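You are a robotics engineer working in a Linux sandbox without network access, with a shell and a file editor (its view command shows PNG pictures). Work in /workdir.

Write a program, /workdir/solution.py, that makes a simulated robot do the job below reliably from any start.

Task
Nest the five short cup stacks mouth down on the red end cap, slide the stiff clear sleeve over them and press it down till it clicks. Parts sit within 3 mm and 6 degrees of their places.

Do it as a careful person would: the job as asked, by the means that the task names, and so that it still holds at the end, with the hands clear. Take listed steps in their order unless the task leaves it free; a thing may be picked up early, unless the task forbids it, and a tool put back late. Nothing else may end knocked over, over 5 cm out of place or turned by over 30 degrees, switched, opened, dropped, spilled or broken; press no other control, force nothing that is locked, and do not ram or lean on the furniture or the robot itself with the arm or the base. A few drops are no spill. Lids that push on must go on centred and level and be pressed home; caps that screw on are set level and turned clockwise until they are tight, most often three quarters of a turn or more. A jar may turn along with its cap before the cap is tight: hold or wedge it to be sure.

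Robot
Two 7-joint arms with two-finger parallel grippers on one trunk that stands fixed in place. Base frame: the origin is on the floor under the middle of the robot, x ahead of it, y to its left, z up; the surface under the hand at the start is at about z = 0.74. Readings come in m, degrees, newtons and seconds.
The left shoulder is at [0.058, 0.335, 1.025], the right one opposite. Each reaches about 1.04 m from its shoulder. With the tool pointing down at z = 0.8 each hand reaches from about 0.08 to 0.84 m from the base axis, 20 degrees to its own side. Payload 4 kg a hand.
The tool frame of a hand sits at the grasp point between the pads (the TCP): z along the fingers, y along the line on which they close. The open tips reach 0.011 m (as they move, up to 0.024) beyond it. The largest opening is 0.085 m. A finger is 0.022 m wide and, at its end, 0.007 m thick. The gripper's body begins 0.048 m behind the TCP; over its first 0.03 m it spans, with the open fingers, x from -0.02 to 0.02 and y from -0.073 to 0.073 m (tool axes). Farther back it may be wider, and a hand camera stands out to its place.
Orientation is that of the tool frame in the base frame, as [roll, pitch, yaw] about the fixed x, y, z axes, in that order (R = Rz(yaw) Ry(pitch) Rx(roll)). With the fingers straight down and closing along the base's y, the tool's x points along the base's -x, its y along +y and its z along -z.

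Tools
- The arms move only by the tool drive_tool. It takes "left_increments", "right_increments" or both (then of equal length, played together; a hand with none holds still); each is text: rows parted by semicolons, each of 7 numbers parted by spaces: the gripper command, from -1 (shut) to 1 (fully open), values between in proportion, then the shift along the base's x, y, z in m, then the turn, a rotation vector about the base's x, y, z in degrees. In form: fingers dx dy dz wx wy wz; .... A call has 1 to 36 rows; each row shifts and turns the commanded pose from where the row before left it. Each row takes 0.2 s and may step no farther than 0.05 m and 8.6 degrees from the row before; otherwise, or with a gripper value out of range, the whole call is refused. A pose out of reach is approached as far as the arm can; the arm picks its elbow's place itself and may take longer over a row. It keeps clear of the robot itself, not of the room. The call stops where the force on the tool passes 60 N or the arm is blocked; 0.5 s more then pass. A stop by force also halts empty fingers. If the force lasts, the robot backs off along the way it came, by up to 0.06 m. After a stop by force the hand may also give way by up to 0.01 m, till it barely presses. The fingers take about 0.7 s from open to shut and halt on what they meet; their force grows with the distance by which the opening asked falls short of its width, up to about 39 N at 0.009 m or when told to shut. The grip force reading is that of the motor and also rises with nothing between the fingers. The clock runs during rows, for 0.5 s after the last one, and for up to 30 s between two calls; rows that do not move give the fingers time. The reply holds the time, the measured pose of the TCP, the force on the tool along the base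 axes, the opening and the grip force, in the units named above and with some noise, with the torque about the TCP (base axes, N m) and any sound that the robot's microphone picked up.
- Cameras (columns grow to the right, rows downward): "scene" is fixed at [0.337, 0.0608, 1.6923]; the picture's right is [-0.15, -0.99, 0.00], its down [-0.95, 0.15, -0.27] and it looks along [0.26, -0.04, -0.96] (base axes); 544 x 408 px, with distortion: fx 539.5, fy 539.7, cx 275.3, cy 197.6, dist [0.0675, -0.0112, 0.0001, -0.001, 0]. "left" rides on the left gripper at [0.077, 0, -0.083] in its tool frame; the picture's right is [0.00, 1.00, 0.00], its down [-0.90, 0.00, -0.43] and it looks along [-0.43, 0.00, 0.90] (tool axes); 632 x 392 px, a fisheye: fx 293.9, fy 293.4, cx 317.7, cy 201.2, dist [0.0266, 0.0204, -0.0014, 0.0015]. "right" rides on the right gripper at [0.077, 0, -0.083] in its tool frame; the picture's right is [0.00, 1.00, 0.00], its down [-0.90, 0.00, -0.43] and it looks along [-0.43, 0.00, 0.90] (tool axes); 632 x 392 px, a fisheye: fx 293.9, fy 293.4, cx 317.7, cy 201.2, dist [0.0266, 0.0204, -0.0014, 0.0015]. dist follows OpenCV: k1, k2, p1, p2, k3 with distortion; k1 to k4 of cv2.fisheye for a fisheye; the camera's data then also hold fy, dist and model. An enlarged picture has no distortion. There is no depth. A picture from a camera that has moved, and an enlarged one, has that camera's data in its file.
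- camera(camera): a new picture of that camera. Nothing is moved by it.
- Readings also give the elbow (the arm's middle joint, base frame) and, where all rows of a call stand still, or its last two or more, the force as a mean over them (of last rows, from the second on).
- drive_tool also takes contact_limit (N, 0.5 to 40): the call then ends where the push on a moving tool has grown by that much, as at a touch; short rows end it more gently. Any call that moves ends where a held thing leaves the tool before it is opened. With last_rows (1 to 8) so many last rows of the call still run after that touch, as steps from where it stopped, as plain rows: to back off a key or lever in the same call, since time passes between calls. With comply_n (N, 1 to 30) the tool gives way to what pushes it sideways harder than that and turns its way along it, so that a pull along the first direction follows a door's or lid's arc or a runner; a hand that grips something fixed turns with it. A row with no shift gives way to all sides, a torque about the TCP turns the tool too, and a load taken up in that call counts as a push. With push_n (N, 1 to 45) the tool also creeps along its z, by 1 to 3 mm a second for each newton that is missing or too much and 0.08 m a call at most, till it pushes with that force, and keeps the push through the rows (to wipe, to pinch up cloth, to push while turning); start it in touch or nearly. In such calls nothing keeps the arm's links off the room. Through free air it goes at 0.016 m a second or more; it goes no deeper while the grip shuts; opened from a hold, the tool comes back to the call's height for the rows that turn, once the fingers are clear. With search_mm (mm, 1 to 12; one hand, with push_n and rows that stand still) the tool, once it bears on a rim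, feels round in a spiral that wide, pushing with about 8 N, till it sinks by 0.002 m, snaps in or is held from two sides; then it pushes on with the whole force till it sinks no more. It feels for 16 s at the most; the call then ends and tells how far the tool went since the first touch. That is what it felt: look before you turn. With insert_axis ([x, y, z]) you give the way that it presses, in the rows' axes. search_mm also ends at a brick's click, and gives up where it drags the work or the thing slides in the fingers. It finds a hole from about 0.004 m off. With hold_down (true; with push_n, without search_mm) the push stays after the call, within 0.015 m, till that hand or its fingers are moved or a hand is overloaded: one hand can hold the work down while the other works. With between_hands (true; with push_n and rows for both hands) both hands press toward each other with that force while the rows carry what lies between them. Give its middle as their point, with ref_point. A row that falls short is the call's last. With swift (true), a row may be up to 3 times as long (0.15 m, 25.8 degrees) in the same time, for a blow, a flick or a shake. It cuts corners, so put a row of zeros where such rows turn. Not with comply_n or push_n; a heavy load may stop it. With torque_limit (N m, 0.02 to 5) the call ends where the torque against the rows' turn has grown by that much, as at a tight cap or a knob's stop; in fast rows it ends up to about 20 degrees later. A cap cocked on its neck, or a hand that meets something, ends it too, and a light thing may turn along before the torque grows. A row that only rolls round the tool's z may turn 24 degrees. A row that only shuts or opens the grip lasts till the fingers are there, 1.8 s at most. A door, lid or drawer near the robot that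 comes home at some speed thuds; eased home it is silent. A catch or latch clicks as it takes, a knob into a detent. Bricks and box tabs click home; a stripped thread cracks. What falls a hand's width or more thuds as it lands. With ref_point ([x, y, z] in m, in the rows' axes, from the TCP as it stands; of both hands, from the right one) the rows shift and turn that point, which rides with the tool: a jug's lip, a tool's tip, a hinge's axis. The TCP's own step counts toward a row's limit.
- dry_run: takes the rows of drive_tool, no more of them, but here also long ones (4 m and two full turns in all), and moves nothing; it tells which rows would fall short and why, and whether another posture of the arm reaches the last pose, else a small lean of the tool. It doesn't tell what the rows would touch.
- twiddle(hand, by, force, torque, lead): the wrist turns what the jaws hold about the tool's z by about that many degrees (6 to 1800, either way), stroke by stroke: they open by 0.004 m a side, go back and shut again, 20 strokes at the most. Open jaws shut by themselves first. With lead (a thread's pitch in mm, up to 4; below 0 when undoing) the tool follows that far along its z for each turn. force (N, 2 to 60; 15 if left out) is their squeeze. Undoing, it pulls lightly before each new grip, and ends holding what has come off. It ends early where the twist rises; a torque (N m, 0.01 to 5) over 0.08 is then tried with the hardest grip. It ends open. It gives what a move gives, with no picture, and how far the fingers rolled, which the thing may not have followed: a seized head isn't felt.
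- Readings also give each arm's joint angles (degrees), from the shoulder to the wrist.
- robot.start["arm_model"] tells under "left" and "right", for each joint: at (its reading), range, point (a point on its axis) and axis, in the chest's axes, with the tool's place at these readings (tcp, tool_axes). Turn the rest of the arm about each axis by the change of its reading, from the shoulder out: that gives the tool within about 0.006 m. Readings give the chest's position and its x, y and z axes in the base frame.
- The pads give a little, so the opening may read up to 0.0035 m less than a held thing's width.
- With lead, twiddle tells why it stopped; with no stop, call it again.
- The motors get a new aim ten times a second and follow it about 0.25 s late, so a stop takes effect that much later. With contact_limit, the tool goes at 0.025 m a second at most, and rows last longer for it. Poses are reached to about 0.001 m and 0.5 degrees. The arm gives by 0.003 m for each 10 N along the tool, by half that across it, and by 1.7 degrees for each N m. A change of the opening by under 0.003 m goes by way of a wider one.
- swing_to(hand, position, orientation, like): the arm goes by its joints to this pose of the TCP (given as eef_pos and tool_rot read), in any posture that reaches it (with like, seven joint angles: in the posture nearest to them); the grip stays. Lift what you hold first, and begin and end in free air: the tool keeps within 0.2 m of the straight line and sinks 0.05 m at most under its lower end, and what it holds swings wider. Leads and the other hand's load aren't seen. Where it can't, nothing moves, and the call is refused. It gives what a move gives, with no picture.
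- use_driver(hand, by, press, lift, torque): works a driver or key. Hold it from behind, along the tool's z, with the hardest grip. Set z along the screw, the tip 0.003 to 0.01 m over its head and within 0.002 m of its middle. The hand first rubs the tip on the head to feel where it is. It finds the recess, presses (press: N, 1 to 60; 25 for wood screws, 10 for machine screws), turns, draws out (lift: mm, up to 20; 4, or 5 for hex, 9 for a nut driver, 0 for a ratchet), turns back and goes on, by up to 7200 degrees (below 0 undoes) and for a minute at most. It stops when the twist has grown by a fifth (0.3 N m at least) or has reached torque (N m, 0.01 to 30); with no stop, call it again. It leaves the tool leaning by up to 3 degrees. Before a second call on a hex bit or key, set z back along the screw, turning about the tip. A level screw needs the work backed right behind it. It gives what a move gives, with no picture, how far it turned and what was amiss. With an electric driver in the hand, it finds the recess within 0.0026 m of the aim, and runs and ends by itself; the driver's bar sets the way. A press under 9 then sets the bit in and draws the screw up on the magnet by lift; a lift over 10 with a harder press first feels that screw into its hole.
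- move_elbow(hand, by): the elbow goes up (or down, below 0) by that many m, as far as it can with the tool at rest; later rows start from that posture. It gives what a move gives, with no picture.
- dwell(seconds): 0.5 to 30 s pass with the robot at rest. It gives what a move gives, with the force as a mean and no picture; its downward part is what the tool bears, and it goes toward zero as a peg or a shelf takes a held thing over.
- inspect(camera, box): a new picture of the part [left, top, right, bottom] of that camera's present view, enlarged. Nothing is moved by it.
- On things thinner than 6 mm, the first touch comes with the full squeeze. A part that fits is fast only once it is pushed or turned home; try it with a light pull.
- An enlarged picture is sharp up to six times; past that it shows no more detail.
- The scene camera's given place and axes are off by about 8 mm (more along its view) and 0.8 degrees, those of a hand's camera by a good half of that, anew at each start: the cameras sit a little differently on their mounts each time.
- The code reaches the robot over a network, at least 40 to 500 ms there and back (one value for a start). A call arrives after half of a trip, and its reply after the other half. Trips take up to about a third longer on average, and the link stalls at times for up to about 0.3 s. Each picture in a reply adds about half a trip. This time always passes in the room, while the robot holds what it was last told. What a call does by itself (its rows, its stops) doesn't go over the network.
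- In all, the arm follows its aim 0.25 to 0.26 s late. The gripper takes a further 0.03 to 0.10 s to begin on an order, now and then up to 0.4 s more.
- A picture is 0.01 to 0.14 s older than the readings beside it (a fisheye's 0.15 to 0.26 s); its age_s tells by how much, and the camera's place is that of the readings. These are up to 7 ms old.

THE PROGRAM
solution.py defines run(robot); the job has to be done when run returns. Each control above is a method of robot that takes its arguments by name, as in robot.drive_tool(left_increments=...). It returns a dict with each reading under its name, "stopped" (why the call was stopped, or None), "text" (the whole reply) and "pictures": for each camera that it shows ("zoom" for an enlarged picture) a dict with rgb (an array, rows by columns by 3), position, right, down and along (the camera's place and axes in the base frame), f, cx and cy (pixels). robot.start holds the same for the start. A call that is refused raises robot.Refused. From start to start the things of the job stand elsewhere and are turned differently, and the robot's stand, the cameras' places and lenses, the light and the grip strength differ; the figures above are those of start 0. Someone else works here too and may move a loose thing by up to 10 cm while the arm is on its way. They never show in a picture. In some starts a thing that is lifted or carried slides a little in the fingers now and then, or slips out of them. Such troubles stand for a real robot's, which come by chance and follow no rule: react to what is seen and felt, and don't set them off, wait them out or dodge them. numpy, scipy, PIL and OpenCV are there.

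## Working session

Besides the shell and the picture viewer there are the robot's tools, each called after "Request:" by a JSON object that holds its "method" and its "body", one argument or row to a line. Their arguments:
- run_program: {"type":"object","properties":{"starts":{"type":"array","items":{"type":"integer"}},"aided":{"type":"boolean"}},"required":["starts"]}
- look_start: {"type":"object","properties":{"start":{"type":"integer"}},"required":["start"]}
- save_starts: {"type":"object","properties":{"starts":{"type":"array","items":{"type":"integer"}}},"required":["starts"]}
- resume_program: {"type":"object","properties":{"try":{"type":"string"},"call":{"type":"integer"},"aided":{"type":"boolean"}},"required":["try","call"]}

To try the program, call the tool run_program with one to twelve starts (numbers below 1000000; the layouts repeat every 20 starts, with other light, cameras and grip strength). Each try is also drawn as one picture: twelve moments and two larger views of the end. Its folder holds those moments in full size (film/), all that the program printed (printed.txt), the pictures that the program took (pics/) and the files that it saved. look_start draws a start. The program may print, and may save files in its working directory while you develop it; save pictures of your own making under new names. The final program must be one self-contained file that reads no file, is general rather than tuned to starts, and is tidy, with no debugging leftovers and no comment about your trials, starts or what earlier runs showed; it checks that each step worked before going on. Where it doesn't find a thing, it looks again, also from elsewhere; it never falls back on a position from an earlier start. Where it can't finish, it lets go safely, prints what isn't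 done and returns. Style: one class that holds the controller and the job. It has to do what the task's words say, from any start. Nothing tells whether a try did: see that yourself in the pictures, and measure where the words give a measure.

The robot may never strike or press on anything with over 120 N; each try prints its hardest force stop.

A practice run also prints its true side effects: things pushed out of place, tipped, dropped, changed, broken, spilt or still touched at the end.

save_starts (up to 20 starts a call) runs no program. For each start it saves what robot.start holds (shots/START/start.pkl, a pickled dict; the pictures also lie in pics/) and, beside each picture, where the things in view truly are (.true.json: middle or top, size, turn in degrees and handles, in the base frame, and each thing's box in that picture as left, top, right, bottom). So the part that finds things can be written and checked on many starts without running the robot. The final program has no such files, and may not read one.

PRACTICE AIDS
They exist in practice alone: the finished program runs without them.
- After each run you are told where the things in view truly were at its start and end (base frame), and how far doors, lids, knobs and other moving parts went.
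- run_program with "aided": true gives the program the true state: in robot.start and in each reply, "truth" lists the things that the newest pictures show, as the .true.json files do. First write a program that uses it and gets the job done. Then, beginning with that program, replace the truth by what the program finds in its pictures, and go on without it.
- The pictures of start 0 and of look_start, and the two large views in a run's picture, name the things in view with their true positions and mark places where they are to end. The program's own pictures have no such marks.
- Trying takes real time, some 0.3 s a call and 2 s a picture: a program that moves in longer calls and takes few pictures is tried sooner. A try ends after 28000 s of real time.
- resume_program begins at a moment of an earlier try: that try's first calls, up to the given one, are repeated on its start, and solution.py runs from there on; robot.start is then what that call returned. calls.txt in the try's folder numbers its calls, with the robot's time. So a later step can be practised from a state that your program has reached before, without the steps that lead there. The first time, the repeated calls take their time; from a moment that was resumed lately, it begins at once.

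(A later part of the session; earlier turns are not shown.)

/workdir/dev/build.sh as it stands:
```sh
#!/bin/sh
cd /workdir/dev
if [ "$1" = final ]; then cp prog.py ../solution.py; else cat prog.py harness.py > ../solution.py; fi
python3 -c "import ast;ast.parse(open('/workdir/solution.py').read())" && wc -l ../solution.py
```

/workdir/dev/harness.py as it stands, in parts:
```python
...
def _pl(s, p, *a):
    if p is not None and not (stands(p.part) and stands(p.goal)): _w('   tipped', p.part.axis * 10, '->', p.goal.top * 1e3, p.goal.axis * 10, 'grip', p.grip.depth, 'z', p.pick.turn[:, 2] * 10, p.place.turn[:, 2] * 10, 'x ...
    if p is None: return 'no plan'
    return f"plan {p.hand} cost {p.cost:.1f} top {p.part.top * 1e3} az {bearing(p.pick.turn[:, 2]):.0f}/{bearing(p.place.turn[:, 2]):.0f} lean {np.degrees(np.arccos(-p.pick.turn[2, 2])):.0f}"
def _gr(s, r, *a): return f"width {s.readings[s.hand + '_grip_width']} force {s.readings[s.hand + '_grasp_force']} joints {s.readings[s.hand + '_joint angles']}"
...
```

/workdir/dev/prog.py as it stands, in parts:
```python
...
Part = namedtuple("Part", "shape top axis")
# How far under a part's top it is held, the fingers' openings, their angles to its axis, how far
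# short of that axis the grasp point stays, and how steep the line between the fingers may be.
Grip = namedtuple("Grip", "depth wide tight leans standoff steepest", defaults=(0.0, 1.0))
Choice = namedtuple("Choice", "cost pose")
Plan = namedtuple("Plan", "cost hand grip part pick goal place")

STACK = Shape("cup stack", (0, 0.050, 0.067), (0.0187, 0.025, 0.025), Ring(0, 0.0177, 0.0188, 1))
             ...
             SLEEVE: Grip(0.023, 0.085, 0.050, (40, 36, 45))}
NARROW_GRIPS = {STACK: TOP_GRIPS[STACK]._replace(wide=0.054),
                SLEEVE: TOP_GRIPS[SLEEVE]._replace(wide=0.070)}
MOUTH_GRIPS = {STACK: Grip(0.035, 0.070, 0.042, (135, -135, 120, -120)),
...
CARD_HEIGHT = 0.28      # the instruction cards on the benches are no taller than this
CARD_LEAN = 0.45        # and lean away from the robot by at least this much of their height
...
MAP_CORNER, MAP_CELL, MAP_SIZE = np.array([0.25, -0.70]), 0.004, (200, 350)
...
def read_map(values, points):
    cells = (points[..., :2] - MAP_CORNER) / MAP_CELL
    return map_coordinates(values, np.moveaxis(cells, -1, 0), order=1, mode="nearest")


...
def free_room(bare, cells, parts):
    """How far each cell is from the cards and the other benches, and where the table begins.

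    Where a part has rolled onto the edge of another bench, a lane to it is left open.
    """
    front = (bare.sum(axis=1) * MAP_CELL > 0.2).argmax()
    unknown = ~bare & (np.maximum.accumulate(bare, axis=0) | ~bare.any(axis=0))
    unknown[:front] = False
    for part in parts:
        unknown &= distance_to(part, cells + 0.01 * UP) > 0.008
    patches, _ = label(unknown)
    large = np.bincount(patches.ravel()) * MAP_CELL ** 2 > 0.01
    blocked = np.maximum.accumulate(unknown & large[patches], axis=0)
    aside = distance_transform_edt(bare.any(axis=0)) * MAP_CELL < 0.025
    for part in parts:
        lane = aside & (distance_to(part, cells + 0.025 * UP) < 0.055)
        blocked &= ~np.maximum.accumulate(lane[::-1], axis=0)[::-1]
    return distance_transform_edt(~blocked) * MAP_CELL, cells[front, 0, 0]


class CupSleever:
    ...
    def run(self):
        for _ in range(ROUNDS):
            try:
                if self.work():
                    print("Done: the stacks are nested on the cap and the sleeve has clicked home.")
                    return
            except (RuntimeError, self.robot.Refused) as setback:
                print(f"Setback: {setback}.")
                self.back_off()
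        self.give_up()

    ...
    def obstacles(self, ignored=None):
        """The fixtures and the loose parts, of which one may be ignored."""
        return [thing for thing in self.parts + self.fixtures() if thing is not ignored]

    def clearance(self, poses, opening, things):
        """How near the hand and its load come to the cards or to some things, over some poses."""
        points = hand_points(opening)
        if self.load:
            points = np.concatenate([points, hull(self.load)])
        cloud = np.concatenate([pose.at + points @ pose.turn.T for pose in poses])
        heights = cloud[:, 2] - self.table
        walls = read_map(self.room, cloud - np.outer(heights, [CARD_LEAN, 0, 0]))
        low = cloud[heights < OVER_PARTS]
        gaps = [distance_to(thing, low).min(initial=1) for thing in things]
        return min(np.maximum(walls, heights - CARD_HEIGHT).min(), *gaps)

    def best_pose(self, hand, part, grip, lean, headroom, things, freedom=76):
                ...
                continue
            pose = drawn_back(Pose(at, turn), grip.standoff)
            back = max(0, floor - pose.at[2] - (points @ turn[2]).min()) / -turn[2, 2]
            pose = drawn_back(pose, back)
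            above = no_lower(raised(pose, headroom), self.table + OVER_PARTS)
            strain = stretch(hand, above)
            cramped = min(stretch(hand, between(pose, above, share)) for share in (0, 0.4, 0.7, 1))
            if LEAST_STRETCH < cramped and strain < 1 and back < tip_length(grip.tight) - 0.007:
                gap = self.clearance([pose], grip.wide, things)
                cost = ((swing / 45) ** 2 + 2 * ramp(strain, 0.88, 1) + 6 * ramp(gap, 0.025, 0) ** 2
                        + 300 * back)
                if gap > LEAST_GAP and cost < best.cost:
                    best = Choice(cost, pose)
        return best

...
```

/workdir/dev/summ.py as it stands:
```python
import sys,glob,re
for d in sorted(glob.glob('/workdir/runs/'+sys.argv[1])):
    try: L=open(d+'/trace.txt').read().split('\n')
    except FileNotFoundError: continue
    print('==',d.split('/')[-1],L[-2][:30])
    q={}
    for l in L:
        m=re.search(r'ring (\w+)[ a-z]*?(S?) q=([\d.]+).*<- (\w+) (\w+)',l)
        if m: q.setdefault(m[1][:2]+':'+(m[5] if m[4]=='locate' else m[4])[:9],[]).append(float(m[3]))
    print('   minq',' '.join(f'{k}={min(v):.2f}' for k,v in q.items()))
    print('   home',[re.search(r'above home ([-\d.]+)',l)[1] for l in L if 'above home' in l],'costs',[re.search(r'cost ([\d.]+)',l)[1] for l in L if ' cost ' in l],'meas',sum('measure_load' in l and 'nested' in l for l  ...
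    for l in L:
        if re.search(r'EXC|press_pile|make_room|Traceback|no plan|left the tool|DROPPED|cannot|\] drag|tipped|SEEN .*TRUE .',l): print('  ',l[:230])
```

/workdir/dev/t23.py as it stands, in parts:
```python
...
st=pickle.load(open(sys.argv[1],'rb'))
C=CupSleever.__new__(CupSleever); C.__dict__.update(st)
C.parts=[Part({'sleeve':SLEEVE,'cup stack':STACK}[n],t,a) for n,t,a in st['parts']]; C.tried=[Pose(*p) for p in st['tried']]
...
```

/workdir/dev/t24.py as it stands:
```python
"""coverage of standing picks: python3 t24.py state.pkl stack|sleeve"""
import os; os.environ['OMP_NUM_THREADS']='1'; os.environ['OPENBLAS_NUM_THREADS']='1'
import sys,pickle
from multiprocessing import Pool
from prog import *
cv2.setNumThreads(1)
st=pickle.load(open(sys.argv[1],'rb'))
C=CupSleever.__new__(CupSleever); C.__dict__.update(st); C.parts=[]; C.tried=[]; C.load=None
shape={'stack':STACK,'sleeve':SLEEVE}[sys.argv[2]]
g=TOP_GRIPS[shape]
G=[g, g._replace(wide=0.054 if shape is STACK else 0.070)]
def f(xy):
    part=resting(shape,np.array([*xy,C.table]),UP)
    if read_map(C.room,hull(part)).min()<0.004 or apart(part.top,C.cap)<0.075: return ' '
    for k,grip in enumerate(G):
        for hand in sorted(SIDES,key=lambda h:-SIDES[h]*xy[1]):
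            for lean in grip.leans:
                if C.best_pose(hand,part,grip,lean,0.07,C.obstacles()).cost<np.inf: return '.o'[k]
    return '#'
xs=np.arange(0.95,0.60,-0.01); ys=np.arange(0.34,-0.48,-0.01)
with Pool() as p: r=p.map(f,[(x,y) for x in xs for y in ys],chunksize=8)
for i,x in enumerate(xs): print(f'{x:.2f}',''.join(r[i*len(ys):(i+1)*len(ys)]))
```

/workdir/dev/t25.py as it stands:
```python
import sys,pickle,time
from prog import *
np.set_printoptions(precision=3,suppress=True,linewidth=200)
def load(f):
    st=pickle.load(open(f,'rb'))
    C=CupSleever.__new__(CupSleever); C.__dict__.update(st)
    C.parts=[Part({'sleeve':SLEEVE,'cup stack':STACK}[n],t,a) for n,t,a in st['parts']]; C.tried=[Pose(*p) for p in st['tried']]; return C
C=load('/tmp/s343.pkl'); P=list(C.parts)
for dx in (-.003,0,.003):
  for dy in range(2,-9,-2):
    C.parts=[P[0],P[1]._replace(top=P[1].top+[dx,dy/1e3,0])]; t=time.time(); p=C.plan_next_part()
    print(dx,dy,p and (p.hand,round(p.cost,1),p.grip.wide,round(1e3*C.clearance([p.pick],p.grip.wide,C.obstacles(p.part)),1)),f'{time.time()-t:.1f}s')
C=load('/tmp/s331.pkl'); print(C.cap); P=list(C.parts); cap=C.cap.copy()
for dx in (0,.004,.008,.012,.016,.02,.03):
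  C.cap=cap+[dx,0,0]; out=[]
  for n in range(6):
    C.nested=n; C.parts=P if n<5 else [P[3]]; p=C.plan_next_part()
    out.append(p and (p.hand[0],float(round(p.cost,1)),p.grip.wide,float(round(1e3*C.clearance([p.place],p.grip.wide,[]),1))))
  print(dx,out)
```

```bash
cd /workdir/dev; python3 - <<'E'
import json,glob,numpy as np,pickle
for s in range(20):
    T={}
    for f in glob.glob(f'/workdir/shots/{s}/pics/*.true.json'):
        d=json.load(open(f))
        for t in (d if isinstance(d,list) else d.get('things',d)): T[(t['name'],tuple(np.round(t['centre'],2)))]=t
    for k in (s+320,s+340):
        for r in glob.glob(f'/workdir/runs/0[23][15]_start{k}/log.pkl'):
            for n,kw,o in pickle.load(open(r,'rb')):
                for t in o.get('truth') or []:
                    if 'five' not in t['name'] and 'clear' not in t['name']: T[(t['name'],tuple(np.round(t['centre'],2)))]=t
    card=[t for t in T.values() if t['name']=='sleeving leaflet']
    if not card: print(s,'none'); continue
    cy=card[0]['centre'][1]; out=[]
    for t in T.values():
        if abs(t['centre'][1]-cy)>0.41 and t['foot_top_z'][1]>0.80 and 'five' not in t['name'] and 'clear' not in t['name']:
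            a=np.radians(t['yaw']); hy=abs(np.sin(a))*t['size'][0]/2+abs(np.cos(a))*t['size'][1]/2
            out.append((round(abs(t['centre'][1]-cy)-hy-0.41,3).item(),t['name'],t['centre'][0],t['foot_top_z'][1]))
    print(s,card[0]['centre'],sorted(out)[:3])
E
```

```text
0 [0.868, -0.027, 0.873] [(0.057, 'curling punch leaflet', 0.653, 1.005), (0.198, 'new curling die', 0.385, 0.818), (0.205, 'nylon pilot cone', 0.385, 0.852)]
1 [0.913, 0.111, 0.873] [(0.019, 'curling punch leaflet', 0.704, 1.005), (0.16, 'new curling die', 0.435, 0.818), (0.167, 'nylon pilot cone', 0.435, 0.852)]
2 [0.849, -0.043, 0.873] [(0.073, 'curling punch leaflet', 0.654, 1.005), (0.214, 'new curling die', 0.385, 0.818), (0.221, 'nylon pilot cone', 0.385, 0.852)]
3 [0.874, -0.065, 0.873] [(0.045, 'curling punch leaflet', 0.653, 1.005), (0.186, 'new curling die', 0.385, 0.818), (0.193, 'nylon pilot cone', 0.385, 0.852)]
4 [0.845, -0.202, 0.873] [(0.132, 'curling punch leaflet', 0.654, 1.005), (0.273, 'new curling die', 0.385, 0.818), (0.28, 'nylon pilot cone', 0.385, 0.852)]
5 [0.851, -0.124, 0.873] [(0.104, 'curling punch leaflet', 0.653, 1.005), (0.245, 'new curling die', 0.385, 0.818), (0.252, 'nylon pilot cone', 0.385, 0.852)]
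6 [0.82, -0.119, 0.873] [(0.049, 'curling punch leaflet', 0.654, 1.005), (0.19, 'new curling die', 0.385, 0.818), (0.197, 'nylon pilot cone', 0.385, 0.852)]
7 [0.874, 0.035, 0.873] [(0.045, 'curling punch leaflet', 0.653, 1.005), (0.186, 'new curling die', 0.385, 0.818), (0.193, 'nylon pilot cone', 0.385, 0.852)]
8 [0.889, -0.11, 0.873] [(0.09, 'curling punch leaflet', 0.703, 1.005), (0.231, 'new curling die', 0.435, 0.818), (0.238, 'nylon pilot cone', 0.435, 0.852)]
9 [0.874, -0.065, 0.873] [(0.045, 'curling punch leaflet', 0.653, 1.005), (0.186, 'new curling die', 0.385, 0.818), (0.193, 'nylon pilot cone', 0.385, 0.852)]
10 [0.859, 0.059, 0.873] [(0.021, 'curling punch leaflet', 0.654, 1.005), (0.162, 'new curling die', 0.385, 0.818), (0.169, 'nylon pilot cone', 0.385, 0.852)]
11 [0.791, -0.024, 0.873] [(0.154, 'curling punch leaflet', 0.604, 1.005), (0.295, 'new curling die', 0.335, 0.818), (0.302, 'nylon pilot cone', 0.335, 0.852)]
12 [0.9, -0.009, 0.873] [(0.039, 'curling punch leaflet', 0.704, 1.005), (0.18, 'new curling die', 0.435, 0.818), (0.187, 'nylon pilot cone', 0.435, 0.852)]
13 [0.85, -0.104, 0.873] [(0.034, 'curling punch leaflet', 0.653, 1.005), (0.175, 'new curling die', 0.385, 0.818), (0.182, 'nylon pilot cone', 0.385, 0.852)]
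14 [0.915, -0.029, 0.873] [(0.009, 'curling punch leaflet', 0.703, 1.005), (0.15, 'new curling die', 0.435, 0.818), (0.157, 'nylon pilot cone', 0.435, 0.852)]
15 [0.91, 0.196, 0.873] [(-0.066, 'curling punch leaflet', 0.704, 1.005), (0.075, 'new curling die', 0.435, 0.818), (0.082, 'nylon pilot cone', 0.435, 0.852)]
16 [0.844, -0.016, 0.873] [(0.096, 'curling punch leaflet', 0.653, 1.005), (0.237, 'new curling die', 0.385, 0.818), (0.244, 'nylon pilot cone', 0.385, 0.852)]
17 [0.924, 0.035, 0.873] [(0.045, 'curling punch leaflet', 0.704, 1.005), (0.186, 'new curling die', 0.435, 0.818), (0.193, 'nylon pilot cone', 0.435, 0.852)]
18 [0.91, 0.004, 0.873] [(0.076, 'curling punch leaflet', 0.703, 1.005), (0.217, 'new curling die', 0.435, 0.818), (0.224, 'nylon pilot cone', 0.435, 0.852)]
19 [0.907, -0.093, 0.873] [(0.023, 'curling punch leaflet', 0.704, 1.005), (0.164, 'new curling die', 0.435, 0.818), (0.171, 'nylon pilot cone', 0.435, 0.852)]
```

```bash
cd /workdir/dev; python3 - <<'E'
s=open('prog.py').read()
def rep(a,b):
    global s
    assert s.count(a)==1,(s.count(a),a); s=s.replace(a,b)
rep('''# How far under a part's top it is held, the fingers' openings, their angles to its axis, how far
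# short of that axis the grasp point stays, and how steep the line between the fingers may be.
Grip = namedtuple("Grip", "depth wide tight leans standoff steepest", defaults=(0.0, 1.0))
''','''# How far under a part's top it is held, the fingers' openings, their angles to its axis, how far
# short of that axis the grasp point stays, how steep the line between the fingers may be, and how
# much of the safe distance from the cards may be given up.
Grip = namedtuple("Grip", "depth wide tight leans standoff steepest leeway", defaults=(0, 1, 0))
''')
rep('''_replace(wide=0.054),''','''_replace(wide=0.054, leeway=0.007),''')
rep('''_replace(wide=0.070)}''','''_replace(wide=0.070, leeway=0.007)}''')
rep('''    return distance_transform_edt(~blocked) * MAP_CELL, cells[front, 0, 0]
''','''    room = np.where(blocked, 1 - distance_transform_edt(blocked), distance_transform_edt(~blocked))
    return room * MAP_CELL, cells[front, 0, 0]
''')
rep('''    def clearance(self, poses, opening, things):''','''    def clearance(self, poses, opening, things, leeway=0):''')
rep('''        walls = read_map(self.room, cloud - np.outer(heights, [CARD_LEAN, 0, 0]))
''','''        walls = read_map(self.room, cloud - np.outer(heights, [CARD_LEAN, 0, 0])) + leeway
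''')
rep('''        return min(np.maximum(walls, heights - CARD_HEIGHT).min(), *gaps)
''','''        return min([np.maximum(walls.clip(0), heights - CARD_HEIGHT).min(), *gaps])
''')
rep('''                gap = self.clearance([pose], grip.wide, things)
''','''                gap = self.clearance([pose], grip.wide, things, grip.leeway)
''')
open('prog.py','w').write(s)
for f in ('t23.py','t24.py','t25.py'):
    t=open(f).read()
    t=t.replace("C.__dict__.update(st)","C.__dict__.update(st); _b=C.room==0; C.room=np.where(_b,(1-distance_transform_edt(_b))*MAP_CELL,C.room)")
    t=t.replace("G=[g, g._replace(wide=0.054 if shape is STACK else 0.070)]","G=[g,NARROW_GRIPS[shape]]")
    t=t.replace("C.obstacles(p.part))","C.obstacles(p.part),.01)-10").replace("p.grip.wide,[])","p.grip.wide,[],.01)-10")
    open(f,'w').write(t)
E
python3 t25.py | sed 's/np.float64//g'; python3 t24.py /tmp/s343.pkl stack | head -22
```

```text
-0.003 2 ('left', (6.3), 0.064, (4.5)) 0.2s
-0.003 0 ('left', (6.9), 0.064, (3.1)) 0.2s
-0.003 -2 ('left', (5.3), 0.054, (0.0)) 0.5s
-0.003 -4 ('left', (5.6), 0.054, (-0.8)) 0.5s
-0.003 -6 ('left', (5.2), 0.054, (2.1)) 0.4s
-0.003 -8 ('left', (5.8), 0.054, (0.2)) 0.4s
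0 2 ('left', (4.3), 0.054, (3.3)) 0.5s
0 0 ('left', (4.9), 0.054, (1.3)) 0.5s
0 -2 ('left', (5.5), 0.054, (-0.5)) 0.5s
0 -4 ('left', (5.7), 0.054, (0.6)) 0.4s
0 -6 ('left', (5.2), 0.054, (2.1)) 0.4s
0 -8 ('left', (5.9), 0.054, (0.2)) 0.4s
0.003 2 ('left', (4.4), 0.054, (3.2)) 0.5s
0.003 0 ('left', (5.0), 0.054, (1.3)) 0.5s
0.003 -2 ('left', (5.6), 0.054, (-0.6)) 0.4s
0.003 -4 ('left', (6.4), 0.054, (-2.5)) 0.4s
0.003 -6 None 0.4s
0.003 -8 None 0.4s
[0.619 0.085 0.763]
0 [('l', 6.6, 0.064, 44.2), ('l', 6.6, 0.064, 53.6), ('l', 6.6, 0.064, 63.1), ('l', 1.7, 0.064, 108.1), ('l', 0.4, 0.064, 121.3), ('l', 0.0, 0.085, 110.2)]
0.004 [('l', 6.2, 0.064, 38.4), ('l', 6.2, 0.064, 47.8), ('l', 6.2, 0.064, 57.3), ('r', 1.5, 0.064, 88.5), ('r', 0.3, 0.064, 97.8), ('l', 0.0, 0.085, 106.4)]
0.008 [('l', 5.6, 0.064, 34.4), ('l', 5.6, 0.064, 43.9), ('l', 5.6, 0.064, 53.3), ('r', 1.4, 0.064, 80.8), ('r', 0.2, 0.064, 90.1), ('l', 0.0, 0.085, 102.6)]
0.012 [('l', 4.9, 0.064, 32.3), ('l', 4.9, 0.064, 41.7), ('r', 4.8, 0.064, 61.7), ('r', 1.4, 0.064, 76.8), ('r', 0.2, 0.064, 86.2), ('l', 0.0, 0.085, 98.9)]
0.016 [('l', 4.4, 0.064, 28.3), ('l', 4.4, 0.064, 37.8), ('l', 3.6, 0.064, 71.5), ('r', 1.4, 0.064, 69.7), ('r', 0.2, 0.064, 82.3), ('l', 0.0, 0.085, 95.1)]
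0.02 [('l', 3.5, 0.064, 32.7), ('l', 3.5, 0.064, 42.2), ('l', 2.9, 0.064, 67.6), ('r', 1.4, 0.064, 65.8), ('r', 0.2, 0.064, 78.4), ('l', 0.0, 0.085, 91.4)]
0.03 [('l', 2.1, 0.064, 23.2), ('l', 1.9, 0.064, 32.2), ('r', 1.4, 0.064, 46.5), ('r', 0.6, 0.064, 56.0), ('r', 0.2, 0.064, 68.6), ('l', 0.0, 0.085, 82.0)]
0.95    ##o.......oo##                                                ##o.........o#   
0.94    #o........oo##                                                ##o.........o#   
0.93    #o.........o##                                                ##o.........o#   
0.92    #o.........o##                                                ##o.........o#   
0.91    #o.........o##                                                #oo.........o#   
0.90    #o.........o##                                                #oo.........o##  
0.89    #o.........o##                                                #oo..........o#  
0.88    #o.........o##                                                #oo..........o#  
0.87    #..........o##                                                #oo..........o#  
0.86    #..........o##                                                #o...........o#  
0.85    #...........o#                                                #............o#  
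0.84    o...........o#                                                #.............#  
0.83    o...........o#                                                o.............#  
0.82    o............o                                                ..............#  
0.81    o.............                                                ..............o  
0.80    o.............                                                ..............o  
0.79    o.............                                                ..............o  
0.78    ..............                                                ..............o  
0.77    ..............                                               ................  
0.76    ...............                                             .................  
0.75    ..................................oo####oo...................................  
0.74    ...................................      ....................................  
```

```bash
cd /workdir/dev; sed -i 's/return f"plan {p.hand} cost {p.cost:.1f} top/return f"plan {p.hand} cost {p.cost:.1f} wide {p.grip.wide} top/' harness.py; awk 'length>100' prog.py; ./build.sh
```

```text
1418 ../solution.py
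```

Request:
{"method": "run_program", "body": {
  "starts": [363,383,403,423,351,347,348,349,350,352,353,354],
  "aided": true
}}

```text
start 363: the program ran to its end; ended at 454 s after 228 calls; force stops 0; side effects: none; picture: runs/032_start363/film.png
truly, at the start (base frame, m): five-cup stack middle [0.517, -0.026, 0.773], turned 109.0 degrees; five-cup stack middle [0.662, 0.184, 0.773], turned -29.0 degrees; five-cup stack middle [0.644, 0.073, 0.773], turned -37.0 degrees; five-cup stack middle [0.853, 0.198, 0.773], turned -12.0 degrees; five-cup stack middle [0.582, -0.301, 0.773], turned 179.0 degrees; stiff clear sleeve middle [0.632, -0.157, 0.819], turned -11.0 degrees; brass cone nut middle [0.385, 0.56, 0.861], turned -90.0 degrees; nylon pilot cone middle [0.385, 0.56, 0.835], turned -90.0 degrees; new curling die middle [0.385, 0.56, 0.81], turned -90.0 degrees; curling punch leaflet middle [0.653, 0.6, 0.873], turned -90.0 degrees; worn curling die middle [0.385, 0.665, 0.748], turned -78.0 degrees; red scrap tray middle [0.385, 0.44, 0.751], turned -90.0 degrees; red sleeve end cap middle [0.67, -0.065, 0.756], turned -90.0 degrees; brass ejector middle [0.479, 0.945, 0.774], turned -90.0 degrees; brass ejector middle [0.537, 0.945, 0.774], turned -90.0 degrees; blue hose plug middle [0.495, -0.607, 0.748], turned -180.0 degrees
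truly, at the end (base frame, m): five-cup stack middle [0.67, -0.064, 0.806], turned 92.0 degrees; five-cup stack middle [0.671, -0.064, 0.827], turned -70.0 degrees; five-cup stack middle [0.67, -0.063, 0.785], turned -65.0 degrees; five-cup stack middle [0.67, -0.064, 0.869], turned -20.0 degrees; five-cup stack middle [0.67, -0.064, 0.848], turned -148.0 degrees; stiff clear sleeve middle [0.67, -0.064, 0.831], turned -5.0 degrees; red scrap tray middle [0.385, 0.44, 0.751], turned -90.0 degrees; red hose plug middle [0.415, -0.612, 0.748], turned -180.0 degrees; curling punch leaflet middle [0.653, 0.6, 0.873], turned -90.0 degrees; blue hose plug middle [0.495, -0.607, 0.748], turned -180.0 degrees; yellow hose plug middle [0.335, -0.602, 0.748], turned -180.0 degrees
Done: the stacks are nested on the cap and the sleeve has clicked home.

start 383: the program ran to its end; ended at 601 s after 302 calls; force stops 0; side effects: none; picture: runs/032_start383/film.png
truly, at the start (base frame, m): five-cup stack middle [0.517, -0.026, 0.773], turned 109.0 degrees; five-cup stack middle [0.662, 0.184, 0.773], turned -29.0 degrees; five-cup stack middle [0.644, 0.073, 0.773], turned -37.0 degrees; five-cup stack middle [0.853, 0.198, 0.773], turned -12.0 degrees; five-cup stack middle [0.582, -0.301, 0.773], turned 179.0 degrees; stiff clear sleeve middle [0.632, -0.157, 0.819], turned -11.0 degrees; red sleeve end cap middle [0.67, -0.065, 0.756], turned -90.0 degrees; blue hose plug middle [0.495, -0.607, 0.748], turned -180.0 degrees; red scrap tray middle [0.385, 0.44, 0.751], turned -90.0 degrees; red hose plug middle [0.415, -0.612, 0.748], turned -180.0 degrees; yellow hose plug middle [0.335, -0.602, 0.748], turned -180.0 degrees
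truly, at the end (base frame, m): five-cup stack middle [0.671, -0.064, 0.785], turned 98.0 degrees; five-cup stack middle [0.671, -0.064, 0.827], turned -71.0 degrees; five-cup stack middle [0.671, -0.064, 0.806], turned -79.0 degrees; five-cup stack middle [0.671, -0.064, 0.869], turned -40.0 degrees; five-cup stack middle [0.671, -0.064, 0.848], turned -152.0 degrees; stiff clear sleeve middle [0.67, -0.064, 0.831], turned -4.0 degrees; red scrap tray middle [0.385, 0.44, 0.751], turned -90.0 degrees; red hose plug middle [0.415, -0.612, 0.748], turned -180.0 degrees; blue hose plug middle [0.495, -0.607, 0.748], turned -180.0 degrees; curling punch leaflet middle [0.653, 0.6, 0.873], turned -90.0 degrees; yellow hose plug middle [0.335, -0.602, 0.748], turned -180.0 degrees
Setback: a cup stack is no longer where it was.
Setback: the cup stack slipped out of the fingers.
Setback: the cup stack slipped out of the fingers.
Done: the stacks are nested on the cap and the sleeve has clicked home.

start 403: the program ran to its end; ended at 497 s after 266 calls; force stops 0; side effects: none; picture: runs/032_start403/film.png
truly, at the start (base frame, m): five-cup stack middle [0.517, -0.026, 0.773], turned 109.0 degrees; five-cup stack middle [0.662, 0.184, 0.773], turned -29.0 degrees; five-cup stack middle [0.644, 0.073, 0.773], turned -37.0 degrees; five-cup stack middle [0.853, 0.198, 0.773], turned -12.0 degrees; five-cup stack middle [0.582, -0.301, 0.773], turned 179.0 degrees; stiff clear sleeve middle [0.632, -0.157, 0.819], turned -11.0 degrees; red sleeve end cap middle [0.67, -0.065, 0.756], turned -90.0 degrees
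truly, at the end (base frame, m): five-cup stack middle [0.67, -0.064, 0.785], turned 95.0 degrees; five-cup stack middle [0.67, -0.064, 0.827], turned -70.0 degrees; five-cup stack middle [0.67, -0.064, 0.806], turned -62.0 degrees; five-cup stack middle [0.669, -0.064, 0.869], turned -26.0 degrees; five-cup stack middle [0.669, -0.064, 0.848], turned -153.0 degrees; stiff clear sleeve middle [0.67, -0.064, 0.831], turned -6.0 degrees; red scrap tray middle [0.385, 0.44, 0.751], turned -90.0 degrees; curling punch leaflet middle [0.653, 0.6, 0.873], turned -90.0 degrees; red hose plug middle [0.415, -0.612, 0.748], turned -180.0 degrees; blue hose plug middle [0.495, -0.607, 0.748], turned -180.0 degrees; yellow hose plug middle [0.335, -0.602, 0.748], turned -180.0 degrees
Setback: a cup stack is no longer where it was.
Done: the stacks are nested on the cap and the sleeve has clicked home.

start 423: the program ran to its end; ended at 372 s after 230 calls; force stops 0; side effects: none; picture: runs/032_start423/film.png
truly, at the start (base frame, m): five-cup stack middle [0.517, -0.026, 0.773], turned 109.0 degrees; five-cup stack middle [0.662, 0.184, 0.773], turned -29.0 degrees; five-cup stack middle [0.644, 0.073, 0.773], turned -37.0 degrees; five-cup stack middle [0.853, 0.198, 0.773], turned -12.0 degrees; five-cup stack middle [0.582, -0.301, 0.773], turned 179.0 degrees; stiff clear sleeve middle [0.632, -0.157, 0.819], turned -11.0 degrees; red sleeve end cap middle [0.67, -0.065, 0.756], turned -90.0 degrees
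truly, at the end (base frame, m): five-cup stack middle [0.67, -0.064, 0.806], turned 94.0 degrees; five-cup stack middle [0.67, -0.064, 0.827], turned -69.0 degrees; five-cup stack middle [0.67, -0.064, 0.785], turned -62.0 degrees; five-cup stack middle [0.67, -0.063, 0.869], turned -22.0 degrees; five-cup stack middle [0.67, -0.063, 0.848], turned -150.0 degrees; stiff clear sleeve middle [0.67, -0.064, 0.831], turned -4.0 degrees; red scrap tray middle [0.385, 0.44, 0.751], turned -90.0 degrees; red hose plug middle [0.415, -0.612, 0.748], turned -180.0 degrees; curling punch leaflet middle [0.653, 0.6, 0.873], turned -90.0 degrees; blue hose plug middle [0.495, -0.607, 0.748], turned -180.0 degrees; yellow hose plug middle [0.335, -0.602, 0.748], turned -180.0 degrees
Done: the stacks are nested on the cap and the sleeve has clicked home.

start 351: the program ran to its end; ended at 405 s after 229 calls; force stops 0; side effects: none; picture: runs/032_start351/film.png
truly, at the start (base frame, m): five-cup stack middle [0.46, 0.152, 0.773], turned -101.0 degrees; five-cup stack middle [0.535, 0.283, 0.773], turned 116.0 degrees; five-cup stack middle [0.689, 0.267, 0.773], turned -3.0 degrees; five-cup stack middle [0.766, 0.382, 0.773], turned 26.0 degrees; five-cup stack middle [0.553, -0.076, 0.773], turned 113.0 degrees; stiff clear sleeve middle [0.536, 0.064, 0.819], turned 97.0 degrees; sleeving leaflet middle [0.791, -0.024, 0.873], turned -91.0 degrees; red sleeve end cap middle [0.62, 0.085, 0.756], turned -90.0 degrees; blue hose plug middle [0.445, -0.457, 0.748], turned -180.0 degrees; red scrap tray middle [0.335, 0.59, 0.751], turned -90.0 degrees; brass cone nut middle [0.335, 0.71, 0.861], turned -90.0 degrees; nylon pilot cone middle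 [0.335, 0.71, 0.835], turned -90.0 degrees; red hose plug middle [0.365, -0.462, 0.748], turned -180.0 degrees; new curling die middle [0.335, 0.71, 0.81], turned -90.0 degrees; curling punch leaflet middle [0.603, 0.75, 0.873], turned -90.0 degrees
truly, at the end (base frame, m): five-cup stack middle [0.62, 0.084, 0.785], turned -153.0 degrees; five-cup stack middle [0.62, 0.084, 0.848], turned 133.0 degrees; five-cup stack middle [0.62, 0.084, 0.827], turned -100.0 degrees; five-cup stack middle [0.62, 0.084, 0.869], turned 19.0 degrees; five-cup stack middle [0.62, 0.084, 0.806], turned 35.0 degrees; stiff clear sleeve middle [0.62, 0.085, 0.831], turned 103.0 degrees; blue hose plug middle [0.445, -0.457, 0.748], turned -180.0 degrees; red hose plug middle [0.365, -0.462, 0.748], turned -180.0 degrees; brass cone nut middle [0.335, 0.71, 0.861], turned -90.0 degrees; nylon pilot cone middle [0.335, 0.71, 0.835], turned -90.0 degrees; yellow hose plug middle [0.285, -0.452, 0.748], turned -180.0 degrees; red scrap tray middle [0.335, 0.59, 0.751], turned -90.0 degrees; new curling die middle [0.335, 0.71, 0.81], turned -90.0 degrees; curling punch leaflet middle [0.603, 0.75, 0.873], turned -90.0 degrees
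Done: the stacks are nested on the cap and the sleeve has clicked home.

start 347: the program ran to its end; ended at 384 s after 217 calls; force stops 0; side effects: none; picture: runs/032_start347/film.png
truly, at the start (base frame, m): five-cup stack middle [0.539, 0.208, 0.773], turned 76.0 degrees; five-cup stack middle [0.696, 0.346, 0.773], turned 75.0 degrees; five-cup stack middle [0.639, 0.143, 0.773], turned -81.0 degrees; five-cup stack middle [0.717, 0.249, 0.773], turned 96.0 degrees; five-cup stack middle [0.556, -0.212, 0.773], turned -87.0 degrees; stiff clear sleeve middle [0.672, -0.186, 0.819], turned -79.0 degrees
truly, at the end (base frame, m): five-cup stack middle [0.67, 0.036, 0.806], turned 68.0 degrees; five-cup stack middle [0.671, 0.036, 0.869], turned 46.0 degrees; five-cup stack middle [0.67, 0.036, 0.785], turned -89.0 degrees; five-cup stack middle [0.671, 0.036, 0.827], turned 121.0 degrees; five-cup stack middle [0.671, 0.036, 0.848], turned -66.0 degrees; stiff clear sleeve middle [0.67, 0.035, 0.831], turned -61.0 degrees; nylon pilot cone middle [0.385, 0.66, 0.835], turned -90.0 degrees; new curling die middle [0.385, 0.66, 0.81], turned -90.0 degrees; red hose plug middle [0.415, -0.512, 0.748], turned -180.0 degrees; blue hose plug middle [0.495, -0.507, 0.748], turned -180.0 degrees; red scrap tray middle [0.385, 0.54, 0.751], turned -90.0 degrees; yellow hose plug middle [0.335, -0.502, 0.748], turned -180.0 degrees; curling punch leaflet middle [0.654, 0.7, 0.873], turned -90.0 degrees; worn curling die middle [0.385, 0.765, 0.748], turned -78.0 degrees
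Done: the stacks are nested on the cap and the sleeve has clicked home.

start 348: the program ran to its end; ended at 350 s after 220 calls; force stops 0; side effects: none; picture: runs/032_start348/film.png
truly, at the start (base frame, m): five-cup stack middle [0.569, 0.146, 0.773], turned 41.0 degrees; five-cup stack middle [0.674, 0.244, 0.773], turned -174.0 degrees; five-cup stack middle [0.671, 0.089, 0.773], turned 142.0 degrees; five-cup stack middle [0.768, 0.212, 0.773], turned 45.0 degrees; five-cup stack middle [0.586, -0.055, 0.773], turned -10.0 degrees; stiff clear sleeve middle [0.609, -0.136, 0.819], turned 173.0 degrees; red sleeve end cap middle [0.72, -0.065, 0.756], turned -90.0 degrees; red scrap tray middle [0.435, 0.44, 0.751], turned -90.0 degrees; brass cone nut middle [0.435, 0.56, 0.861], turned -90.0 degrees; nylon pilot cone middle [0.435, 0.56, 0.835], turned -90.0 degrees; sleeving leaflet middle [0.889, -0.11, 0.873], turned -91.0 degrees; new curling die middle [0.435, 0.56, 0.81], turned -90.0 degrees
truly, at the end (base frame, m): five-cup stack middle [0.721, -0.064, 0.827], turned 27.0 degrees; five-cup stack middle [0.721, -0.064, 0.869], turned 162.0 degrees; five-cup stack middle [0.721, -0.064, 0.806], turned 139.0 degrees; five-cup stack middle [0.721, -0.064, 0.848], turned 20.0 degrees; five-cup stack middle [0.72, -0.064, 0.785], turned -4.0 degrees; stiff clear sleeve middle [0.72, -0.064, 0.831], turned 176.0 degrees; nylon pilot cone middle [0.435, 0.56, 0.835], turned -90.0 degrees; new curling die middle [0.435, 0.56, 0.81], turned -90.0 degrees; red scrap tray middle [0.435, 0.44, 0.751], turned -90.0 degrees; yellow hose plug middle [0.385, -0.602, 0.748], turned -180.0 degrees; red hose plug middle [0.465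, -0.612, 0.748], turned -180.0 degrees; blue hose plug middle [0.545, -0.607, 0.748], turned -180.0 degrees; worn curling die middle [0.435, 0.665, 0.748], turned -78.0 degrees; curling punch leaflet middle [0.703, 0.6, 0.873], turned -90.0 degrees
Done: the stacks are nested on the cap and the sleeve has clicked home.

start 349: the program ran to its end; ended at 405 s after 250 calls; force stops 0; side effects: none; picture: runs/032_start349/film.png
truly, at the start (base frame, m): five-cup stack middle [0.565, -0.003, 0.773], turned -173.0 degrees; five-cup stack middle [0.524, 0.11, 0.773], turned -136.0 degrees; five-cup stack middle [0.635, 0.071, 0.773], turned 6.0 degrees; five-cup stack middle [0.58, 0.227, 0.773], turned -92.0 degrees; five-cup stack middle [0.529, -0.094, 0.773], turned -54.0 degrees; stiff clear sleeve middle [0.652, -0.224, 0.819], turned -127.0 degrees; red sleeve end cap middle [0.67, -0.065, 0.756], turned -90.0 degrees; sleeving leaflet middle [0.874, -0.065, 0.873], turned -90.0 degrees; red scrap tray middle [0.385, 0.44, 0.751], turned -90.0 degrees
truly, at the end (base frame, m): five-cup stack middle [0.67, -0.064, 0.785], turned -173.0 degrees; five-cup stack middle [0.669, -0.064, 0.848], turned -144.0 degrees; five-cup stack middle [0.669, -0.064, 0.827], turned -25.0 degrees; five-cup stack middle [0.669, -0.064, 0.869], turned -115.0 degrees; five-cup stack middle [0.669, -0.064, 0.806], turned -61.0 degrees; stiff clear sleeve middle [0.67, -0.065, 0.831], turned -114.0 degrees; red scrap tray middle [0.385, 0.44, 0.751], turned -90.0 degrees; curling punch leaflet middle [0.654, 0.6, 0.873], turned -90.0 degrees; red hose plug middle [0.415, -0.612, 0.748], turned -180.0 degrees; blue hose plug middle [0.495,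 -0.607, 0.748], turned -180.0 degrees; yellow hose plug middle [0.335, -0.602, 0.748], turned -180.0 degrees
Setback: the cup stack slipped out of the fingers.
Done: the stacks are nested on the cap and the sleeve has clicked home.

start 350: the program ran to its end; ended at 398 s after 239 calls; force stops 0; side effects: none; picture: runs/032_start350/film.png
truly, at the start (base frame, m): five-cup stack middle [0.546, 0.119, 0.773], turned -173.0 degrees; five-cup stack middle [0.545, 0.241, 0.773], turned -32.0 degrees; five-cup stack middle [0.666, 0.164, 0.773], turned 165.0 degrees; five-cup stack middle [0.631, 0.237, 0.773], turned -92.0 degrees; five-cup stack middle [0.58, 0.026, 0.773], turned 22.0 degrees; stiff clear sleeve middle [0.614, -0.104, 0.819], turned -94.0 degrees; red sleeve end cap middle [0.67, 0.035, 0.756], turned -90.0 degrees; red scrap tray middle [0.385, 0.54, 0.751], turned -90.0 degrees; brass cone nut middle [0.385, 0.66, 0.861], turned -90.0 degrees; nylon pilot cone middle [0.385, 0.66, 0.835], turned -90.0 degrees; new curling die middle [0.385, 0.66, 0.81], turned -90.0 degrees; curling punch leaflet middle [0.653, 0.7, 0.873], turned -90.0 degrees; blue hose plug middle [0.495, -0.507, 0.748], turned -180.0 degrees; red hose plug middle [0.415, -0.512, 0.748], turned -180.0 degrees; sleeving leaflet middle [0.859, 0.059, 0.873], turned -92.0 degrees; yellow hose plug middle [0.335, -0.502, 0.748], turned -180.0 degrees
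truly, at the end (base frame, m): five-cup stack middle [0.67, 0.035, 0.827], turned 179.0 degrees; five-cup stack middle [0.67, 0.036, 0.869], turned -49.0 degrees; five-cup stack middle [0.669, 0.036, 0.806], turned -174.0 degrees; five-cup stack middle [0.67, 0.035, 0.848], turned -115.0 degrees; five-cup stack middle [0.669, 0.036, 0.785], turned 28.0 degrees; stiff clear sleeve middle [0.67, 0.035, 0.831], turned -86.0 degrees; red hose plug middle [0.415, -0.512, 0.748], turned -180.0 degrees; blue hose plug middle [0.495, -0.507, 0.748], turned -180.0 degrees; red scrap tray middle [0.385, 0.54, 0.751], turned -90.0 degrees; yellow hose plug middle [0.335, -0.502, 0.748], turned -180.0 degrees; curling punch leaflet middle [0.653, 0.7, 0.873], turned -90.0 degrees
Setback: a cup stack is no longer where it was.
Done: the stacks are nested on the cap and the sleeve has clicked home.

start 352: the program ran to its end; ended at 369 s after 218 calls; force stops 0; side effects: none; picture: runs/032_start352/film.png
truly, at the start (base frame, m): five-cup stack middle [0.569, 0.139, 0.773], turned 156.0 degrees; five-cup stack middle [0.634, 0.315, 0.773], turned 15.0 degrees; five-cup stack middle [0.709, 0.123, 0.773], turned 62.0 degrees; five-cup stack middle [0.718, 0.307, 0.773], turned -120.0 degrees; five-cup stack middle [0.625, -0.154, 0.773], turned -93.0 degrees; stiff clear sleeve middle [0.726, -0.314, 0.819], turned 18.0 degrees; red scrap tray middle [0.435, 0.49, 0.751], turned -90.0 degrees; red sleeve end cap middle [0.72, -0.015, 0.756], turned -90.0 degrees; brass cone nut middle [0.435, 0.61, 0.861], turned -90.0 degrees; blue hose plug middle [0.545, -0.557, 0.748], turned -180.0 degrees; red hose plug middle [0.465, -0.562, 0.748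], turned -180.0 degrees; yellow hose plug middle [0.385, -0.552, 0.748], turned -180.0 degrees; nylon pilot cone middle [0.435, 0.61, 0.835], turned -90.0 degrees
truly, at the end (base frame, m): five-cup stack middle [0.72, -0.014, 0.827], turned 147.0 degrees; five-cup stack middle [0.72, -0.014, 0.869], turned -18.0 degrees; five-cup stack middle [0.72, -0.014, 0.785], turned 55.0 degrees; five-cup stack middle [0.72, -0.014, 0.848], turned -145.0 degrees; five-cup stack middle [0.721, -0.014, 0.806], turned -86.0 degrees; stiff clear sleeve middle [0.72, -0.015, 0.831], turned 40.0 degrees; new curling die middle [0.435, 0.61, 0.81], turned -90.0 degrees; red scrap tray middle [0.435, 0.49, 0.751], turned -90.0 degrees; yellow hose plug middle [0.385, -0.552, 0.748], turned -180.0 degrees; red hose plug middle [0.465, -0.562, 0.748], turned -180.0 degrees; blue hose plug middle [0.545, -0.557, 0.748], turned -180.0 degrees; worn curling die middle [0.435, 0.715, 0.748], turned -78.0 degrees; curling punch leaflet middle [0.704, 0.65, 0.873], turned -90.0 degrees
Done: the stacks are nested on the cap and the sleeve has clicked home.

start 353: the program ran to its end; ended at 473 s after 273 calls; force stops 0; side effects: none; picture: runs/032_start353/film.png
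truly, at the start (base frame, m): five-cup stack middle [0.518, 0.038, 0.773], turned -22.0 degrees; five-cup stack middle [0.654, 0.191, 0.773], turned -160.0 degrees; five-cup stack middle [0.652, 0.023, 0.773], turned 133.0 degrees; five-cup stack middle [0.691, 0.106, 0.773], turned 17.0 degrees; five-cup stack middle [0.583, -0.182, 0.773], turned -56.0 degrees; stiff clear sleeve middle [0.675, -0.349, 0.819], turned 38.0 degrees; red sleeve end cap middle [0.67, -0.115, 0.756], turned -90.0 degrees; sleeving leaflet middle [0.85, -0.104, 0.873], turned -90.0 degrees
truly, at the end (base frame, m): five-cup stack middle [0.67, -0.115, 0.827], turned -21.0 degrees; five-cup stack middle [0.67, -0.115, 0.869], turned 173.0 degrees; five-cup stack middle [0.671, -0.115, 0.806], turned 121.0 degrees; five-cup stack middle [0.67, -0.115, 0.848], turned 16.0 degrees; five-cup stack middle [0.67, -0.116, 0.785], turned -52.0 degrees; stiff clear sleeve middle [0.67, -0.115, 0.831], turned 60.0 degrees; brass cone nut middle [0.385, 0.51, 0.861], turned -90.0 degrees; nylon pilot cone middle [0.385, 0.51, 0.835], turned -90.0 degrees; new curling die middle [0.385, 0.51, 0.81], turned -90.0 degrees; red scrap tray middle [0.385, 0.39, 0.751], turned -90.0 degrees; curling punch leaflet middle [0.654, 0.55, 0.873], turned -90.0 degrees; worn curling die middle [0.385, 0.615, 0.748], turned -78.0 degrees; red hose plug middle [0.415, -0.662, 0.748], turned -180.0 degrees; blue hose plug middle [0.495, -0.657, 0.748], turned -180.0 degrees; yellow hose plug middle [0.335, -0.652, 0.748], turned -180.0 degrees
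Setback: the cup stack slipped out of the fingers.
Done: the stacks are nested on the cap and the sleeve has clicked home.

start 354: the program ran to its end; ended at 462 s after 244 calls; force stops 0; side effects: none; picture: runs/032_start354/film.png
truly, at the start (base frame, m): five-cup stack middle [0.544, -0.025, 0.773], turned -8.0 degrees; five-cup stack middle [0.62, 0.139, 0.773], turned -22.0 degrees; five-cup stack middle [0.64, -0.052, 0.773], turned -98.0 degrees; five-cup stack middle [0.743, 0.249, 0.773], turned -6.0 degrees; five-cup stack middle [0.597, -0.159, 0.773], turned 42.0 degrees; stiff clear sleeve middle [0.739, -0.241, 0.819], turned 95.0 degrees; red sleeve end cap middle [0.72, -0.065, 0.756], turned -90.0 degrees
truly, at the end (base frame, m): five-cup stack middle [0.721, -0.066, 0.827], turned -18.0 degrees; five-cup stack middle [0.721, -0.066, 0.848], turned -40.0 degrees; five-cup stack middle [0.72, -0.065, 0.785], turned -92.0 degrees; five-cup stack middle [0.721, -0.066, 0.869], turned -33.0 degrees; five-cup stack middle [0.72, -0.065, 0.806], turned 50.0 degrees; stiff clear sleeve middle [0.72, -0.065, 0.831], turned 110.0 degrees; red scrap tray middle [0.435, 0.44, 0.751], turned -90.0 degrees; yellow hose plug middle [0.385, -0.602, 0.748], turned -180.0 degrees; red hose plug middle [0.465, -0.612, 0.748], turned -180.0 degrees; blue hose plug middle [0.545, -0.607, 0.748], turned -180.0 degrees; worn curling die middle [0.435, 0.665, 0.748], turned -78.0 degrees; curling punch leaflet middle [0.703, 0.6, 0.873], turned -90.0 degrees
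Setback: a cup stack is no longer where it was.
Done: the stacks are nested on the cap and the sleeve has clicked home.
```

```bash
cd /workdir/dev; python3 summ.py '032*' | grep -v minq; grep -h "plan left.*top \[8" ../runs/032_start{363,383,403,423}/trace.txt; grep -c "plan_rearranging" ../runs/032*/trace.txt
```

```text
== 032_start347 [217 384.0] cpu 25.35874525800
   home ['1.4', '7.6', '3.6', '1.7', '11.8', '0.0'] costs ['0.7', '0.0', '0.7', '0.2', '0.2', '0.2'] meas 6
== 032_start348 [220 349.5] cpu 23.24764689
   home ['2.2', '4.9', '3.5', '5.2', '3.5', '0.7'] costs ['1.9', '0.3', '0.3', '0.4', '0.5', '0.2'] meas 6
== 032_start349 [250 405.4] cpu 35.96256498
   home ['0.3', '23.8', '-0.2', '-0.1', '0.9', '1.1'] costs ['0.9', '0.2', '0.2', '0.2', '0.0', '0.0', '0.2'] meas 6
   [111 182.1]    ! None stopped in row 1 (left hand): the held thing left the tool; the comman [0.6335, 0.0402, 0.9056] [0.2, -1.0, 0.2]
   [111 182.1]    EXC RuntimeError('the cup stack slipped out of the fingers')
== 032_start350 [239 397.5] cpu 33.406371034
   home ['0.4', '4.2', '4.3', '4.7', '2.7', '0.4'] costs ['0.8', '0.5', '0.0', '0.0', '0.2', '0.0', '0.2'] meas 6
   [126 207.8]    EXC RuntimeError('a cup stack is no longer where it was')
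   [180 298.5]    ! None stopped in row 4 (left hand): the held thing left the tool; the comman [0.5449, 0.241, 0.7907] [0.4, -0.5, 0.4]
== 032_start351 [229 404.7] cpu 23.964555082
   home ['0.8', '5.3', '3.3', '2.3', '-0.3', '0.6'] costs ['7.0', '7.5', '6.8', '1.7', '0.4', '0.0'] meas 6
== 032_start352 [218 369.1] cpu 22.649830009
   home ['2.5', '6.2', '6.6', '8.0', '7.7', '-0.3'] costs ['0.7', '0.2', '0.2', '0.0', '0.1', '0.2'] meas 6
== 032_start353 [273 472.8] cpu 35.673349099
   home ['0.4', '3.3', '6.9', '-0.4', '3.3', '0.9'] costs ['0.9', '0.2', '0.3', '0.2', '0.2', '0.3', '0.0'] meas 7
   [171 294.4]    ! None stopped in row 1 (left hand): the held thing left the tool; the comman [0.6717, -0.0028, 0.8014] [0.9, -0.5, 1.6]
   [171 294.4]    EXC RuntimeError('the cup stack slipped out of the fingers')
== 032_start354 [244 462.3] cpu 32.918985817
   home ['0.3', '7.3', '0.6', '3.8', '3.7', '0.9'] costs ['0.9', '0.0', '0.2', '0.0', '0.6', '0.5', '0.2'] meas 6
   [ 77 152.7]    EXC RuntimeError('a cup stack is no longer where it was')
== 032_start363 [228 453.8] cpu 23.431363201
   home ['-0.2', '4.4', '0.0', '3.5', '-0.2', '0.6'] costs ['0.8', '0.5', '0.3', '1.5', '4.0', '0.2'] meas 6
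== 032_start383 [302 600.9] cpu 52.43638512200
   home ['0.2', '23.6', '2.0', '-1.2', '1.6'] costs ['0.8', '1.2', '0.4', '0.3', '1.5', '7.3', '0.5', '0.2'] meas 5
   [ 57 117.6]    EXC RuntimeError('a cup stack is no longer where it was')
   [169 332.4]    ! None stopped in row 6 (right hand): the held thing left the tool; the comma [0.6681, -0.0655, 0.9272] [-0.2, 0.2, 0.0]
   [169 332.4]    EXC RuntimeError('the cup stack slipped out of the fingers')
   [175 344.9] press_pile right nested 3
   [212 413.3]    ! None stopped in row 1 (left hand): the held thing left the tool; the comman [0.7359, 0.0272, 0.8416] [0.2, -0.7, 0.7]
   [212 413.3]    EXC RuntimeError('the cup stack slipped out of the fingers')
== 032_start403 [266 497.2] cpu 32.41685880300
   home ['0.9', '7.6', '5.9', '7.0', '9.9', '-0.7'] costs ['0.8', '1.2', '0.3', '0.3', '1.5', '6.6', '0.2'] meas 6
   [ 57 113.1]    EXC RuntimeError('a cup stack is no longer where it was')
   [116 219.3]    ! None stopped in row 4 (left hand): the held thing left the tool; the comman [0.5643, 0.0713, 0.7895] [0.1, -0.3, 0.5]
== 032_start423 [230 372.3] cpu 23.994069264
   home ['0.1', '2.4', '1.4', '1.7', '2.8', '0.8'] costs ['0.8', '0.5', '0.3', '1.4', '7.0', '0.2'] meas 6
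[158 311.4]    plan left cost 4.0 wide 0.054 top [854.  198.  806.2] az -40/-48 lean 30
[197 380.3]    plan left cost 7.3 wide 0.064 top [854.  199.2 805.7] az -47/-48 lean 30
[191 354.3]    plan left cost 6.6 wide 0.064 top [854.  200.  805.8] az -40/-48 lean 30
[159 252.2]    plan left cost 7.0 wide 0.064 top [852.  198.4 807.4] az -40/-48 lean 30
../runs/032_start347/trace.txt:0
../runs/032_start348/trace.txt:0
../runs/032_start349/trace.txt:0
../runs/032_start350/trace.txt:0
../runs/032_start351/trace.txt:0
../runs/032_start352/trace.txt:0
../runs/032_start353/trace.txt:0
../runs/032_start354/trace.txt:0
../runs/032_start363/trace.txt:0
../runs/032_start383/trace.txt:0
../runs/032_start403/trace.txt:0
../runs/032_start423/trace.txt:0
```

```bash
cd /workdir/dev; python3 - <<'E'
s=open('prog.py').read()
a='''            except (RuntimeError, self.robot.Refused) as setback:'''
b='''            except (RuntimeError, ValueError, self.robot.Refused) as setback:'''
assert s.count(a)==1; open('prog.py','w').write(s.replace(a,b))
E
./build.sh final; awk 'length>100' ../solution.py; grep -n "truth\|open(\|pickle\|import " ../solution.py; ls ../start0/pics; python3 - <<'E'
import ast,re
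src=open('/workdir/solution.py').read(); t=ast.parse(src)
names=[n.name for n in ast.walk(t) if isinstance(n,(ast.FunctionDef,ast.ClassDef))]
for n in t.body:
    if isinstance(n,ast.Assign):
        names+=[x.id for tg in n.targets for x in ast.walk(tg) if isinstance(x,ast.Name)]
    if isinstance(n,(ast.Import,ast.ImportFrom)): names+=[a.asname or a.name for a in n.names]
print('unused:',[n for n in names if len(re.findall(r'\b'+n+r'\b',src))<2])
E
```

```text
1329 ../solution.py
8:from collections import namedtuple
9:from functools import lru_cache
10:from itertools import product
12:import cv2
13:import numpy as np
14:from scipy.ndimage import binary_opening, distance_transform_edt, label, map_coordinates
15:from scipy.optimize import least_squares
16:from scipy.spatial.transform import Rotation
000_left.json
000_left.png
000_right.json
000_right.png
000_scene.json
000_scene.png
unused: ['__init__']
```

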